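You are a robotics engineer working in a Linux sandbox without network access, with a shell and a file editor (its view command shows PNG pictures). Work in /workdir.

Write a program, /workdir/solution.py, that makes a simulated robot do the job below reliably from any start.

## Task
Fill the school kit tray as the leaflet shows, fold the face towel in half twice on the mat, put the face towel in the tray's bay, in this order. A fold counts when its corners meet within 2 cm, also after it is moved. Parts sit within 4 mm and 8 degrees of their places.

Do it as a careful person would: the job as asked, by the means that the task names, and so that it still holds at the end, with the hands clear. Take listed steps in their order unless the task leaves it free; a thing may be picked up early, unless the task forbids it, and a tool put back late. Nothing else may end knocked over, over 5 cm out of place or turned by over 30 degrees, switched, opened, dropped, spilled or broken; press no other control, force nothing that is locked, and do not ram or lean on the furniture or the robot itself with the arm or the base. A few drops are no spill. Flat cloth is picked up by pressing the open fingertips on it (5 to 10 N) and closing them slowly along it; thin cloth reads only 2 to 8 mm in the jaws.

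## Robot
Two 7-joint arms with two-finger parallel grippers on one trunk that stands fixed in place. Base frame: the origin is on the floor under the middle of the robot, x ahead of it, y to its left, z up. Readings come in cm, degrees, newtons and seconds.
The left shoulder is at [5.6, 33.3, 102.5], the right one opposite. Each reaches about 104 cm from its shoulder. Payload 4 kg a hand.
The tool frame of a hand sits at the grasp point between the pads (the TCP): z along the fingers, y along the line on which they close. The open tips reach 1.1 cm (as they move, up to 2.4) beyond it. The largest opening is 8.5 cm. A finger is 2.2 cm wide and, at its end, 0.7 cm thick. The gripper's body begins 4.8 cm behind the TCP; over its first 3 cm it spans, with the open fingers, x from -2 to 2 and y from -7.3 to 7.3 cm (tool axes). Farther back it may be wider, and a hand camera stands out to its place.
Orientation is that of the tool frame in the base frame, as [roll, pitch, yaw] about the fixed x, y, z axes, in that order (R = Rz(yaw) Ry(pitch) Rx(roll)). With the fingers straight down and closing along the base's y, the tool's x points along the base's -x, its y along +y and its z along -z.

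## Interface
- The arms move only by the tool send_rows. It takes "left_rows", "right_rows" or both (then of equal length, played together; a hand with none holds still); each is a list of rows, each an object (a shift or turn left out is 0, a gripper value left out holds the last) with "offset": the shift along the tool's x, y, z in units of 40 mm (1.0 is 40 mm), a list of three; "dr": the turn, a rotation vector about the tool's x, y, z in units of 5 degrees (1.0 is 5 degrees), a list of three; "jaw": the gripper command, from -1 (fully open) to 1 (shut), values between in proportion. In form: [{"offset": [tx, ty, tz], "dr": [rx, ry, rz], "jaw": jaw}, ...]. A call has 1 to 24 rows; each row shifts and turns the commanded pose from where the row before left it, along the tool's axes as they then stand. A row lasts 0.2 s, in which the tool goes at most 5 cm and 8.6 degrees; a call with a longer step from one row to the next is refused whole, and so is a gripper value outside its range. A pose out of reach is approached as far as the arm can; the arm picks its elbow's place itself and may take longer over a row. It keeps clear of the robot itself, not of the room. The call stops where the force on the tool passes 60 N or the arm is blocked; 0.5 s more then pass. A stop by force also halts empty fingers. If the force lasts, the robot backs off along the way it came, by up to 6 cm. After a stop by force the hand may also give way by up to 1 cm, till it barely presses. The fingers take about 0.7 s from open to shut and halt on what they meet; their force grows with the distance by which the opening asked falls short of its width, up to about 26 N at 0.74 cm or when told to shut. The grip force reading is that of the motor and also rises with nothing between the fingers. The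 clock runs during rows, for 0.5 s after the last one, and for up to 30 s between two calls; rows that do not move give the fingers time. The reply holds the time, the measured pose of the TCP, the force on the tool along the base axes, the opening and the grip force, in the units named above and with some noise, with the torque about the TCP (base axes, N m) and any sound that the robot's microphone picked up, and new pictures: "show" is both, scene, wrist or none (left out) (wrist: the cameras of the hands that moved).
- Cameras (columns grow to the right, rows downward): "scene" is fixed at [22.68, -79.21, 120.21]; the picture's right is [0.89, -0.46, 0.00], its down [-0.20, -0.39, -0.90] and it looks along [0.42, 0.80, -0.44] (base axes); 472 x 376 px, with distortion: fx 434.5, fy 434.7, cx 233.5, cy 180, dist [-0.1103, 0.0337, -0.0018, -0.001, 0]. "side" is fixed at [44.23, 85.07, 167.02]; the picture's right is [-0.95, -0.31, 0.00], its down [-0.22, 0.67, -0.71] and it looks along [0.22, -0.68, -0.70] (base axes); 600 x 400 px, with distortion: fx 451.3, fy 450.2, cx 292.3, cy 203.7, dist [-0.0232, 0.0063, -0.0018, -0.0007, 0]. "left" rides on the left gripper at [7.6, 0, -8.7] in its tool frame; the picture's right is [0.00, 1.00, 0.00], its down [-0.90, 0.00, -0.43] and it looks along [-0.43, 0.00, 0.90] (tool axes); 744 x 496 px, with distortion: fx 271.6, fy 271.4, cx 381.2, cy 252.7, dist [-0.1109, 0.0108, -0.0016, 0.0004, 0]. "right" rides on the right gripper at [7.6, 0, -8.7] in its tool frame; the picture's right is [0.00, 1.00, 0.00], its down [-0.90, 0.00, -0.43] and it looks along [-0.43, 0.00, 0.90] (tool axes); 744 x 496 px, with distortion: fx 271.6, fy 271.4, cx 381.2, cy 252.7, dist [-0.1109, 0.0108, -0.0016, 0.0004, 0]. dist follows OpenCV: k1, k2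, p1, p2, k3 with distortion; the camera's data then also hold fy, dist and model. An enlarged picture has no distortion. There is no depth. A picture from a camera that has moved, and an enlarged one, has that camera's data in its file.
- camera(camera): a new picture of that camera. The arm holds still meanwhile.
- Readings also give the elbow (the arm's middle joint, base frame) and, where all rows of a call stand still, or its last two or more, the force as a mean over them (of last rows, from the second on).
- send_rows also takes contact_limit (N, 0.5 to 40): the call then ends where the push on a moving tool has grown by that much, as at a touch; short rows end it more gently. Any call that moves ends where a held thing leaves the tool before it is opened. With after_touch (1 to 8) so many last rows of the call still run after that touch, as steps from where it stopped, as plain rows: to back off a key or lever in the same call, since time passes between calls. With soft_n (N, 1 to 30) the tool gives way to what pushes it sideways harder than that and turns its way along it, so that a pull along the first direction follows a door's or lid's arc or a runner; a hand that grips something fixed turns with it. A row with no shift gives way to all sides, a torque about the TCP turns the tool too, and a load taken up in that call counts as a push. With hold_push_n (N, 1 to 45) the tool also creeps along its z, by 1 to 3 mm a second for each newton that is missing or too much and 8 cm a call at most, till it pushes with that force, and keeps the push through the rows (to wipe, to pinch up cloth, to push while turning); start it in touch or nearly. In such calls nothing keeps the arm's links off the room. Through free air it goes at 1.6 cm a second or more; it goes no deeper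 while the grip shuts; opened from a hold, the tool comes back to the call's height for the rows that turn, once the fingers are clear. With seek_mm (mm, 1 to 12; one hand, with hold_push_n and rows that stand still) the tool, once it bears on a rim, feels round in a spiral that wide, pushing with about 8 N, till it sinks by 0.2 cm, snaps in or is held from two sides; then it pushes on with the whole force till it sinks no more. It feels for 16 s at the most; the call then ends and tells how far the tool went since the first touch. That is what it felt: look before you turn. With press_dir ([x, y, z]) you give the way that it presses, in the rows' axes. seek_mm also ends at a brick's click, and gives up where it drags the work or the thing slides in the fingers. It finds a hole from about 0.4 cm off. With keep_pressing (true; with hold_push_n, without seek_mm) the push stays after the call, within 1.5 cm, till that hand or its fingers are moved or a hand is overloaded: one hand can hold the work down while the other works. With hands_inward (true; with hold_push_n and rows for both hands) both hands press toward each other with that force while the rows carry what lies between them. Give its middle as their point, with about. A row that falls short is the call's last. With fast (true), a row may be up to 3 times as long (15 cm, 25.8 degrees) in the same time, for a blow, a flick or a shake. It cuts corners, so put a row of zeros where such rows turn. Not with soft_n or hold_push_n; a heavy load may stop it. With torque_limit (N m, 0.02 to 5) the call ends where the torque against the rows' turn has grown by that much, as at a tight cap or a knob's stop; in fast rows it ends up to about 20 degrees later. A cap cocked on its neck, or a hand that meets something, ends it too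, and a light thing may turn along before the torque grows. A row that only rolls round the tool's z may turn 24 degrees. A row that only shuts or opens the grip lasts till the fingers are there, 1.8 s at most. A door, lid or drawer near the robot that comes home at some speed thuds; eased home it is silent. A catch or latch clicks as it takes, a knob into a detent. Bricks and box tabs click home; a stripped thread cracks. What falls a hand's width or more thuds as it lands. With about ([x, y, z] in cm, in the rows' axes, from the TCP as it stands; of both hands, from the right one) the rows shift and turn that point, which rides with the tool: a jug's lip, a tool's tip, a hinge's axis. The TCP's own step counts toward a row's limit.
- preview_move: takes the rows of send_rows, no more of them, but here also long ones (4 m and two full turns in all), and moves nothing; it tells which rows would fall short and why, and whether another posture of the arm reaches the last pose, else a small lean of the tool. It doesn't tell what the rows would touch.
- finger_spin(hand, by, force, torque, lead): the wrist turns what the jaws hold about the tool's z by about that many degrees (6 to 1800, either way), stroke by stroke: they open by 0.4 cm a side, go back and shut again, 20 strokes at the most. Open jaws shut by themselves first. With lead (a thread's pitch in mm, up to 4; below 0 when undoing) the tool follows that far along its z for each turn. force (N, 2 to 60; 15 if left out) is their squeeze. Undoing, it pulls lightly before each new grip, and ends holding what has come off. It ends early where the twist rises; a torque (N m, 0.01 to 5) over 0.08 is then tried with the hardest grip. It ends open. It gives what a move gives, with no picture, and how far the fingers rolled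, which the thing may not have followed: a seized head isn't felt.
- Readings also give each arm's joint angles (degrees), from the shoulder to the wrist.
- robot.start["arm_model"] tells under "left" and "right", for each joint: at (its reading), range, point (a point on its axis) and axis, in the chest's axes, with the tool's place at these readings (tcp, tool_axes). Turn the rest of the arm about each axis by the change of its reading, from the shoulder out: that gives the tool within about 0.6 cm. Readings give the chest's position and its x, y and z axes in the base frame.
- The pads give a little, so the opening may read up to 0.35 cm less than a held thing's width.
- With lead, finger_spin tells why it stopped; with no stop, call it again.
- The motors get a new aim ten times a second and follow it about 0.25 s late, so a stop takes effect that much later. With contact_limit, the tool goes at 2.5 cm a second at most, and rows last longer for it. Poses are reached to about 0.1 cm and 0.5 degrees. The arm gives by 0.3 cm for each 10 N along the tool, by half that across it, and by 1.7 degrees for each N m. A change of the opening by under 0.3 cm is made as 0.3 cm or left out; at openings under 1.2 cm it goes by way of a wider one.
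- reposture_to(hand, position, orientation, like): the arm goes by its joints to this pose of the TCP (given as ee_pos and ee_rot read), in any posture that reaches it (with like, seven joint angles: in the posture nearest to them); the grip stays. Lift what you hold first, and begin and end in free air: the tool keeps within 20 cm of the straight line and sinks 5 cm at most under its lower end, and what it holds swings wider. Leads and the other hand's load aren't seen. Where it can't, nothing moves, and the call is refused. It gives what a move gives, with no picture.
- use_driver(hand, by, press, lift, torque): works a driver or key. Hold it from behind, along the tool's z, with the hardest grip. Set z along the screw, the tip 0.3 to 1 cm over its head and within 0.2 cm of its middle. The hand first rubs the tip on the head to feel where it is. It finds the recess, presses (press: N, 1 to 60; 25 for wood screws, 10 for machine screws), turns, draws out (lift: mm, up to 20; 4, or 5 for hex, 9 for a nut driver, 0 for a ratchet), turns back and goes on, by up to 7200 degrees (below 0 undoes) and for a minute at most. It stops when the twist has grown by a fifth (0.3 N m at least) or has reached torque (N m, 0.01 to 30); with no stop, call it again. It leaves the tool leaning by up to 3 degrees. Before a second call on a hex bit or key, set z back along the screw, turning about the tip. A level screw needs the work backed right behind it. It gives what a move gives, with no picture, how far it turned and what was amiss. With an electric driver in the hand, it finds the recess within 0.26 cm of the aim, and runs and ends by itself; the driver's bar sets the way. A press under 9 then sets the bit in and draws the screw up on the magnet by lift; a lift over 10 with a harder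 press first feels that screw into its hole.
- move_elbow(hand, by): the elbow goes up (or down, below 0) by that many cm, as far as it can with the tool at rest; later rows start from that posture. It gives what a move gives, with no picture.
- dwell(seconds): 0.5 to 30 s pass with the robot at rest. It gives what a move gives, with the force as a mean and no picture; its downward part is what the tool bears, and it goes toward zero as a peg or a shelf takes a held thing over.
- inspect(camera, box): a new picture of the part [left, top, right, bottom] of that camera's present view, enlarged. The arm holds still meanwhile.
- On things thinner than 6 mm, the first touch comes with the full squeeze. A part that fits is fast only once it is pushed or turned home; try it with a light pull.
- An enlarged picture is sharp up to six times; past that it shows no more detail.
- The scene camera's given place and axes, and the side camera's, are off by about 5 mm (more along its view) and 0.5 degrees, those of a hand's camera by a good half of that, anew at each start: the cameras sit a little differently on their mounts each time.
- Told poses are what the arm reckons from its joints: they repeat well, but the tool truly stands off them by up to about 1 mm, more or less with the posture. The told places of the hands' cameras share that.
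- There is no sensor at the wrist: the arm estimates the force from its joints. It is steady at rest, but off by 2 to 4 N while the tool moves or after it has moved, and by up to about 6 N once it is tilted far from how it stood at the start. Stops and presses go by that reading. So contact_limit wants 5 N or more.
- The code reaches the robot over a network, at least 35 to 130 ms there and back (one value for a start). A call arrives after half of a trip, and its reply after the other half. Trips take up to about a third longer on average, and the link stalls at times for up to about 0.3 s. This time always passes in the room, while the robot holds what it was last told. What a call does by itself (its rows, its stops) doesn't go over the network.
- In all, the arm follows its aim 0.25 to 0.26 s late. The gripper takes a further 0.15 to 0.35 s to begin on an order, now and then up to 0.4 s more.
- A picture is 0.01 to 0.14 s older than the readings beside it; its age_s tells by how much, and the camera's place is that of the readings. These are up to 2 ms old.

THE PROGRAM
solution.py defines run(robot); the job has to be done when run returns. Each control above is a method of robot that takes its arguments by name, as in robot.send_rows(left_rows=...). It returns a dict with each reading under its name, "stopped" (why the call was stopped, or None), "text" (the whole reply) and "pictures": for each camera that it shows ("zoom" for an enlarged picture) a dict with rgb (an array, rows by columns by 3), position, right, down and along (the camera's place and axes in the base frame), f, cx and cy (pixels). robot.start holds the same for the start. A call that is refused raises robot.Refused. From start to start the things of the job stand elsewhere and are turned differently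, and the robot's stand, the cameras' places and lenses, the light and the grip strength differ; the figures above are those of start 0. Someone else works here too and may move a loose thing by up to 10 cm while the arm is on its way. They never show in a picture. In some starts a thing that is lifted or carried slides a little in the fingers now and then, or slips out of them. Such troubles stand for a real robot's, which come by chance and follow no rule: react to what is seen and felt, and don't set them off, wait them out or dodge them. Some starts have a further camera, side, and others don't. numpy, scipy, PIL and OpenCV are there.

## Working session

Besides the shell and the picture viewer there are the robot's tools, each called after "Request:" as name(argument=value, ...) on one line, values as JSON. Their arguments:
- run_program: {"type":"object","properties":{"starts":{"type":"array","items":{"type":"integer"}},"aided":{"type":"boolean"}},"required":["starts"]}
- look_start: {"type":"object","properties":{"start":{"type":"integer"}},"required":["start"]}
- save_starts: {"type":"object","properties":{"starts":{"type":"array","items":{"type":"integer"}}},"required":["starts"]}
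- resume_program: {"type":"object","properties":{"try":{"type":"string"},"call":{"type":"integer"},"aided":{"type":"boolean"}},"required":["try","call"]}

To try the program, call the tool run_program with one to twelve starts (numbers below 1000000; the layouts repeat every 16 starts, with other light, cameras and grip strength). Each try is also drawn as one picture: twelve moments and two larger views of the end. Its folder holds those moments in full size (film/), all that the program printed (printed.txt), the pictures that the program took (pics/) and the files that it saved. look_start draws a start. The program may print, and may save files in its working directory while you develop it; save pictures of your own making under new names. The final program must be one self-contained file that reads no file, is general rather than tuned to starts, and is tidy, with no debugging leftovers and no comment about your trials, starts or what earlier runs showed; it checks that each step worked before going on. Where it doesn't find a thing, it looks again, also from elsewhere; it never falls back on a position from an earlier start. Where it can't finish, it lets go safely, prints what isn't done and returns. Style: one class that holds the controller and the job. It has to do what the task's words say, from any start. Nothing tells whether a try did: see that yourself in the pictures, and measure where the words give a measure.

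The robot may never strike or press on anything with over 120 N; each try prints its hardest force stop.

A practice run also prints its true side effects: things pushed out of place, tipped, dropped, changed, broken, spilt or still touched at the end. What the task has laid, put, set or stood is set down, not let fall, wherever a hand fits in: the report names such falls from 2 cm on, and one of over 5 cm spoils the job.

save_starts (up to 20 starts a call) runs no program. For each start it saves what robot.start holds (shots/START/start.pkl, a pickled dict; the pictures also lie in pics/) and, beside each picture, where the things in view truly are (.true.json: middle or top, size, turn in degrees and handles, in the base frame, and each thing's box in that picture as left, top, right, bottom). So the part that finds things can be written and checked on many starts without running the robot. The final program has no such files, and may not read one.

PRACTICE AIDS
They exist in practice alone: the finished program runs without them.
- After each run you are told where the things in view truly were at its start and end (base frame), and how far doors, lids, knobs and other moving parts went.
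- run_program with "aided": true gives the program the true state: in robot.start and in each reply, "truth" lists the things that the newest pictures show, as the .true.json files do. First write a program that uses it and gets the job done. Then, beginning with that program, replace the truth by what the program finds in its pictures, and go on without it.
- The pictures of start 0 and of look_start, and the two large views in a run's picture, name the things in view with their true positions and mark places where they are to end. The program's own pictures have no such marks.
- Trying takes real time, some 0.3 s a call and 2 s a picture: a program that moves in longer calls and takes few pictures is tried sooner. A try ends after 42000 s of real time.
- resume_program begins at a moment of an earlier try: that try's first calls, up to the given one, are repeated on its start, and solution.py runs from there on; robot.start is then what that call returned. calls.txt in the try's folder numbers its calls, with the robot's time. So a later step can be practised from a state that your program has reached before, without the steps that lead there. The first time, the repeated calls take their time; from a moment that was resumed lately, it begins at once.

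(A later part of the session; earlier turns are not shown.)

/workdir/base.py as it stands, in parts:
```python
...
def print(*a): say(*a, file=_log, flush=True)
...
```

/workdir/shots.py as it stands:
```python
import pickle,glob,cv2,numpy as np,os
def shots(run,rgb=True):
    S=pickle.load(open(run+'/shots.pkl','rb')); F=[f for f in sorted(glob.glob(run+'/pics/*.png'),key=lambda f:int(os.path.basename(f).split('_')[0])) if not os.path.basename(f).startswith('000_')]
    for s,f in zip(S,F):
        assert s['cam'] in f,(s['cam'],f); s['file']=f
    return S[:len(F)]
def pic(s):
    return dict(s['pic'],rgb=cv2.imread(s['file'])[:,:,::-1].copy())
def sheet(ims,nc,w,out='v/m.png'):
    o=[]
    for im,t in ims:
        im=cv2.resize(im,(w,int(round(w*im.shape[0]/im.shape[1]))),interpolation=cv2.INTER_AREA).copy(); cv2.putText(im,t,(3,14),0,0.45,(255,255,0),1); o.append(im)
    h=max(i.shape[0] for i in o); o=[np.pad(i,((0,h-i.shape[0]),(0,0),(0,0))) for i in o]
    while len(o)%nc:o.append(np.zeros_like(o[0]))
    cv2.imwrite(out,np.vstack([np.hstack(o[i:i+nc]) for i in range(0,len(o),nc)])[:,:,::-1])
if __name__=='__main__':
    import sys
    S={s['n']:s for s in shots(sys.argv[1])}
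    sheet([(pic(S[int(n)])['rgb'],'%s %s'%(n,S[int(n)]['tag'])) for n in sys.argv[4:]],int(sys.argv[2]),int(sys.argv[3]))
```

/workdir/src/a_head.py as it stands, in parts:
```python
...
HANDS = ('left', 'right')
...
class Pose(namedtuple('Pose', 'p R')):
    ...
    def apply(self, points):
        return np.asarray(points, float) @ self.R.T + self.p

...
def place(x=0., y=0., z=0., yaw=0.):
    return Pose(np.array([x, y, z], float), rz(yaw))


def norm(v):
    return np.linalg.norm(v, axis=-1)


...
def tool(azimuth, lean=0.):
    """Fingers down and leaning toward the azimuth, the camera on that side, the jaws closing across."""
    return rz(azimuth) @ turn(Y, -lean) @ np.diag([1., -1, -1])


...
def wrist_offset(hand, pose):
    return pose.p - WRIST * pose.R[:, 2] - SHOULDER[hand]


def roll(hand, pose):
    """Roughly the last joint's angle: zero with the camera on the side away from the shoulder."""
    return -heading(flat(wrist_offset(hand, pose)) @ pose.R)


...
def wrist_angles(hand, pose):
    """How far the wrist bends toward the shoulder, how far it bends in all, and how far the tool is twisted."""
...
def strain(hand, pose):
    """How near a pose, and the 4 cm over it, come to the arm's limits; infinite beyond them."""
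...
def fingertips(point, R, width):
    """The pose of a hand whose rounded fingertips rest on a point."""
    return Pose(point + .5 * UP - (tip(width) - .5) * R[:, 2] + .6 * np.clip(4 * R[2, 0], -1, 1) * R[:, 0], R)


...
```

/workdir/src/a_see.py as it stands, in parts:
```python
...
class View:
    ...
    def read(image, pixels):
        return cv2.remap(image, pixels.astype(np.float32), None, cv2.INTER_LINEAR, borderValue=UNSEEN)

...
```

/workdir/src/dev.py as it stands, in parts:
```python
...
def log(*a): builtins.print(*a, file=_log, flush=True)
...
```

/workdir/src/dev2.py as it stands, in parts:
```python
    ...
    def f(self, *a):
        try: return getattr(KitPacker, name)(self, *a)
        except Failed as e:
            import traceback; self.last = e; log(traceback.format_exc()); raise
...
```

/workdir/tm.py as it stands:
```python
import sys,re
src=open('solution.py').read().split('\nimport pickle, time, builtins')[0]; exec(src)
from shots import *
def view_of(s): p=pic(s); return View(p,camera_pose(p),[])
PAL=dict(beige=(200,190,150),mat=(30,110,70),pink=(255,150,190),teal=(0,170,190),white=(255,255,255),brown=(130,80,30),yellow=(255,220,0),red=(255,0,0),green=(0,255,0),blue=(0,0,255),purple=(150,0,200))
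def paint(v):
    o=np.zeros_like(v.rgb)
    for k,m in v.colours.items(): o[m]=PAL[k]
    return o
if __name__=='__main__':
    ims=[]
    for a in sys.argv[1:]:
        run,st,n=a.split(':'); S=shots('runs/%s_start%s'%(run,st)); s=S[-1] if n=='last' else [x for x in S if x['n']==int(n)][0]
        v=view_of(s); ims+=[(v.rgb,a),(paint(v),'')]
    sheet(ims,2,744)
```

View /workdir/v/m.png

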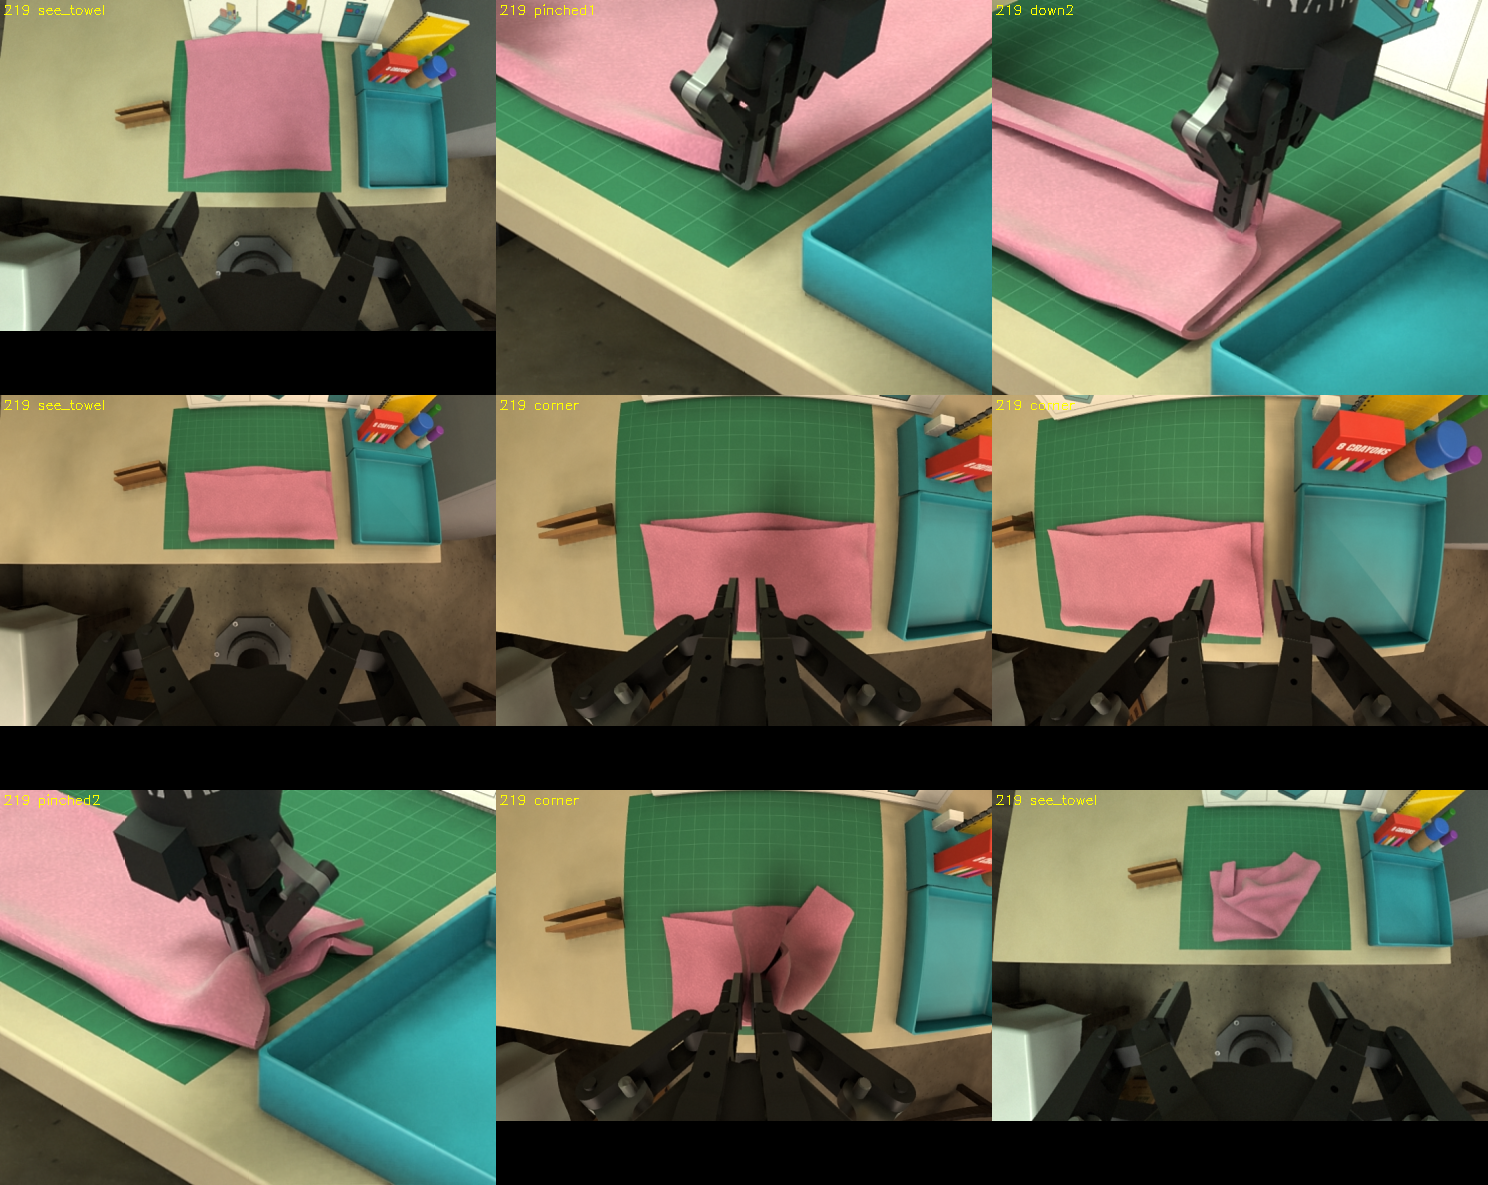

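```bash
cd /workdir; n=$(python -c "
from shots import *
print([s for s in shots('runs/040_start219') if s['tag']=='corner'][-2]['n'])"); python tm.py 040:219:$n; cat > /tmp/st.py <<'E'
import sys,re,pickle
exec(open("/workdir/src/a_head.py").read()); np.set_printoptions(precision=1,suppress=True)
for run in ('040_start226','040_start231','038_start201','038_start214','037_start34','037_start39'):
    L=open('/workdir/runs/%s/log.txt'%run).read().split('\n'); i=[k for k,l in enumerate(L) if l.startswith('TOWEL seen1.0')][0]
    m=re.search(r'cloth \[\s*(\S+)\s+(\S+).* yaw (\S+)',L[i-1]); f=place(float(m[1]),float(m[2]),73,float(m[3])); print(run,L[i-1])
    for hand in HANDS:
      for az in (-90,90):
        for lean in (10,20,28,35):
            o=[]
            for p in ((-13.6,0,0),(0,0,12),(11.5,0,3)):
                pose=fingertips(f.apply(p),f.R@tool(az,lean),0); o.append('%.0f(sp%.0f in%.0f b%.0f tw%.0f r%.0f)'%(strain(hand,pose),norm(wrist_offset(hand,pose)),*wrist_angles(hand,pose),roll(hand,pose)))
            if hand=='left' and lean<30 and sum('inf' in x for x in o)<3: print('  ',hand,az,lean,*o)
E
python /tmp/st.py
```

```text
040_start226    cloth [61.11 39.27 73.  ] yaw 47.8 tilt 0.0 [31.96 14.87]
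   left -90 10 0(sp42 in19 b20 tw-60 r42) 0(sp54 in50 b50 tw-59 r53) 0(sp62 in53 b53 tw-66 r60)
   left -90 20 inf(sp38 in6 b16 tw-114 r49) 0(sp51 in40 b43 tw-76 r60) 0(sp59 in43 b46 tw-81 r65)
   left -90 28 inf(sp35 in-5 b22 tw-153 r56) 0(sp49 in32 b39 tw-93 r65) 0(sp58 in36 b43 tw-96 r70)
   left 90 10 inf(sp51 in46 b46 tw152 r-146) 3(sp61 in72 b72 tw138 r-135) 3(sp68 in76 b76 tw131 r-128)
   left 90 20 inf(sp55 in60 b60 tw157 r-148) 3(sp65 in84 b85 tw142 r-137) 5(sp71 in91 b91 tw133 r-130)
   left 90 28 inf(sp59 in71 b72 tw159 r-148) 4(sp67 in95 b95 tw143 r-138) inf(sp74 in113 b111 tw130 r-131)
040_start231    cloth [62.36 39.64 73.  ] yaw 53.3 tilt 0.0 [32.3  14.82]
   left -90 10 0(sp44 in21 b22 tw-49 r36) 0(sp55 in50 b51 tw-53 r48) 0(sp62 in52 b53 tw-60 r55)
   left -90 20 inf(sp40 in6 b14 tw-103 r42) 0(sp52 in38 b41 tw-69 r54) 0(sp59 in41 b44 tw-76 r60)
   left -90 28 inf(sp37 in-7 b20 tw-150 r48) 0(sp49 in29 b36 tw-87 r59) 0(sp57 in33 b40 tw-92 r65)
   left 90 10 inf(sp53 in50 b50 tw156 r-151) 3(sp63 in75 b75 tw142 r-140) 3(sp69 in79 b79 tw135 r-132)
   left 90 20 inf(sp58 in65 b65 tw159 r-152) 3(sp66 in89 b89 tw145 r-141) inf(sp73 in98 b98 tw136 r-134)
   left 90 28 inf(sp62 in77 b77 tw161 r-153) 6(sp69 in101 b101 tw145 r-142) inf(sp76 in114 b113 tw134 r-134)
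038_start201    cloth [63.59 40.56 73.  ] yaw 48.6 tilt 0.0 [32.13 14.89]
   left -90 10 0(sp45 in23 b24 tw-58 r43) 0(sp57 in53 b53 tw-59 r53) 0(sp65 in57 b58 tw-64 r60)
   left -90 20 3(sp41 in9 b17 tw-103 r49) 0(sp54 in43 b45 tw-74 r59) 0(sp62 in47 b50 tw-78 r65)
   left -90 28 inf(sp38 in-1 b22 tw-143 r56) 0(sp51 in34 b41 tw-90 r65) 0(sp60 in40 b46 tw-92 r70)
   left 90 10 inf(sp53 in49 b50 tw151 r-145) 3(sp64 in76 b76 tw137 r-134) 4(sp71 in83 b83 tw130 r-128)
   left 90 20 inf(sp57 in63 b64 tw155 r-147) 3(sp67 in89 b89 tw140 r-136) inf(sp74 in107 b107 tw129 r-130)
   left 90 28 inf(sp61 in75 b76 tw157 r-147) 6(sp70 in101 b101 tw141 r-137) inf(sp77 in113 b111 tw129 r-130)
038_start214    cloth [62.09 39.4  73.  ] yaw 42.8 tilt 0.0 [32.02 14.83]
   left -90 10 0(sp43 in21 b22 tw-67 r49) 0(sp56 in52 b53 tw-64 r59) 0(sp64 in56 b57 tw-69 r64)
   left -90 20 4(sp39 in9 b18 tw-114 r56) 0(sp53 in43 b46 tw-80 r65) 0(sp62 in48 b51 tw-83 r69)
   left -90 28 inf(sp37 in-0 b24 tw-147 r63) 0(sp51 in37 b44 tw-96 r70) 0(sp60 in42 b48 tw-96 r74)
   left 90 10 4(sp50 in45 b45 tw147 r-140) 2(sp62 in72 b72 tw133 r-130) 3(sp69 in78 b78 tw126 r-124)
   left 90 20 inf(sp54 in58 b59 tw153 r-142) 3(sp65 in84 b84 tw137 r-132) 6(sp72 in94 b94 tw128 r-126)
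   left 90 28 inf(sp58 in69 b70 tw155 r-143) 3(sp67 in94 b94 tw139 r-133) inf(sp75 in111 b110 tw126 r-127)
037_start34    cloth [61.11 39.22 73.  ] yaw 48.0 tilt 0.0 [31.91 14.69]
   left -90 10 0(sp42 in19 b20 tw-59 r42) 0(sp54 in50 b50 tw-59 r53) 0(sp62 in52 b53 tw-65 r60)
   left -90 20 inf(sp38 in6 b15 tw-114 r49) 0(sp51 in40 b42 tw-75 r59) 0(sp59 in43 b46 tw-81 r65)
   left -90 28 inf(sp35 in-6 b22 tw-153 r55) 0(sp49 in32 b39 tw-93 r65) 0(sp57 in36 b43 tw-96 r70)
   left 90 10 inf(sp51 in46 b46 tw152 r-146) 3(sp61 in72 b72 tw138 r-135) 3(sp68 in76 b76 tw131 r-128)
   left 90 20 inf(sp55 in60 b61 tw157 r-148) 3(sp65 in84 b85 tw142 r-137) 5(sp71 in91 b91 tw133 r-130)
   left 90 28 inf(sp59 in72 b72 tw159 r-149) 4(sp67 in96 b95 tw143 r-138) inf(sp74 in113 b111 tw130 r-131)
037_start39    cloth [62.47 39.72 73.  ] yaw 52.9 tilt 0.0 [32.17 14.94]
   left -90 10 0(sp44 in21 b22 tw-50 r36) 0(sp55 in50 b51 tw-53 r48) 0(sp63 in53 b53 tw-61 r55)
   left -90 20 6(sp40 in6 b14 tw-103 r42) 0(sp52 in39 b41 tw-69 r54) 0(sp59 in42 b45 tw-76 r61)
   left -90 28 inf(sp37 in-6 b20 tw-149 r48) 0(sp49 in30 b37 tw-88 r60) 0(sp57 in34 b41 tw-92 r66)
   left 90 10 inf(sp53 in50 b50 tw155 r-150) 3(sp63 in75 b75 tw142 r-139) 3(sp69 in79 b79 tw134 r-132)
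   left 90 20 inf(sp58 in65 b65 tw159 r-152) 3(sp66 in89 b89 tw145 r-141) inf(sp73 in99 b98 tw135 r-134)
   left 90 28 inf(sp62 in77 b77 tw160 r-152) 6(sp69 in101 b101 tw145 r-141) inf(sp76 in114 b113 tw133 r-134)
```

View /workdir/v/m.png

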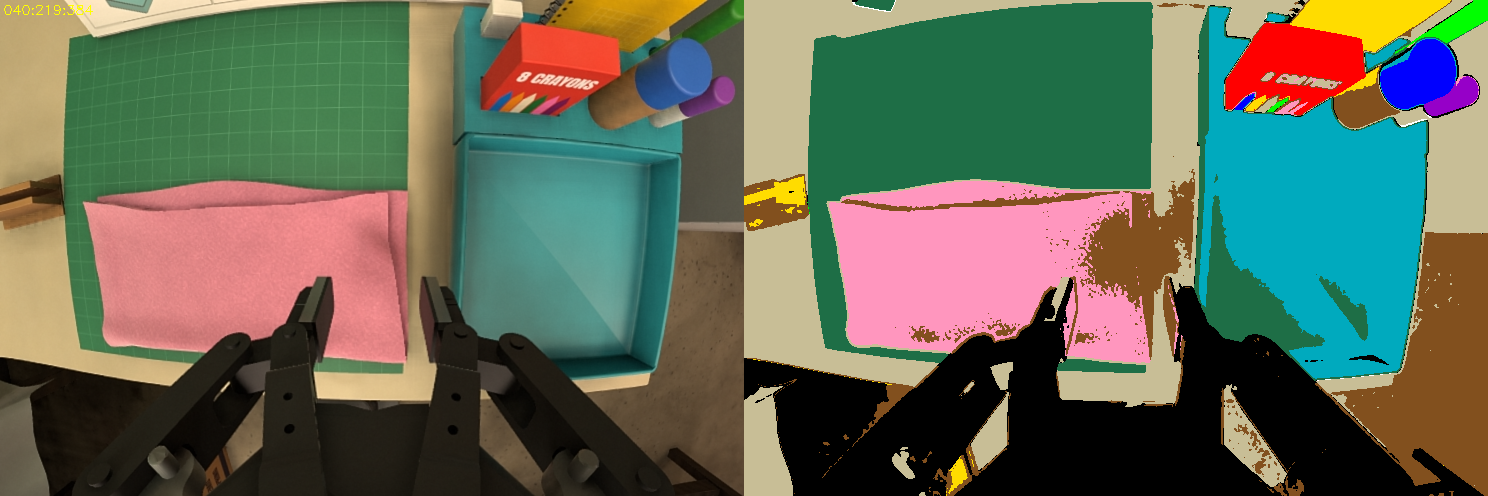

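```bash
cd /workdir; ls; ls src; wc -l src/*.py; cat src/mk.sh mk.sh 2>/dev/null
```

```text
__pycache__
base.py
core.py
dump.py
e1.py
ed.py
geo.py
hand.py
lay.py
mk.sh
mont.py
mounts.pkl
pics
pv.py
q.sh
runs
shots
shots.py
solution.py
src
start0
t.py
t1.py
t10.py
t11.py
t12.py
t2.py
t3.py
t4.py
t5.py
t6.py
t7.py
t8.py
t9.py
tc.py
te.py
tedge.py
tg.py
tlie.py
tm.py
tn.py
tplan.py
ts.py
ts2.py
ts3.py
ts4.py
ts5.py
tstat.py
tv.py
tw.py
tw2.py
v
_q.py
a_head.py
a_see.py
aid1.py
b_move.py
c_see.py
d_plan.py
dev.py
dev2.py
e_parts.py
f_towel.py
x0.py
x1.py
x2.py
x3.py
x4.py
x5.py
x6.py
x7.py
x8.py
x9.py
     1 src/_q.py
   292 src/a_head.py
   272 src/a_see.py
    68 src/aid1.py
   180 src/b_move.py
   265 src/c_see.py
   139 src/d_plan.py
    47 src/dev.py
    97 src/dev2.py
   233 src/e_parts.py
   321 src/f_towel.py
     6 src/x0.py
    24 src/x1.py
    31 src/x2.py
     9 src/x3.py
    15 src/x4.py
    61 src/x5.py
    50 src/x6.py
    60 src/x7.py
    58 src/x8.py
    74 src/x9.py
  2303 total
#!/bin/bash
cd /workdir/src; cat a_head.py a_see.py b_move.py c_see.py d_plan.py e_parts.py $( [ -f f_towel.py ] && echo f_towel.py ) dev.py dev2.py "$@" > ../solution.py; python -m py_compile ../solution.py && wc -l ../solution.py
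```

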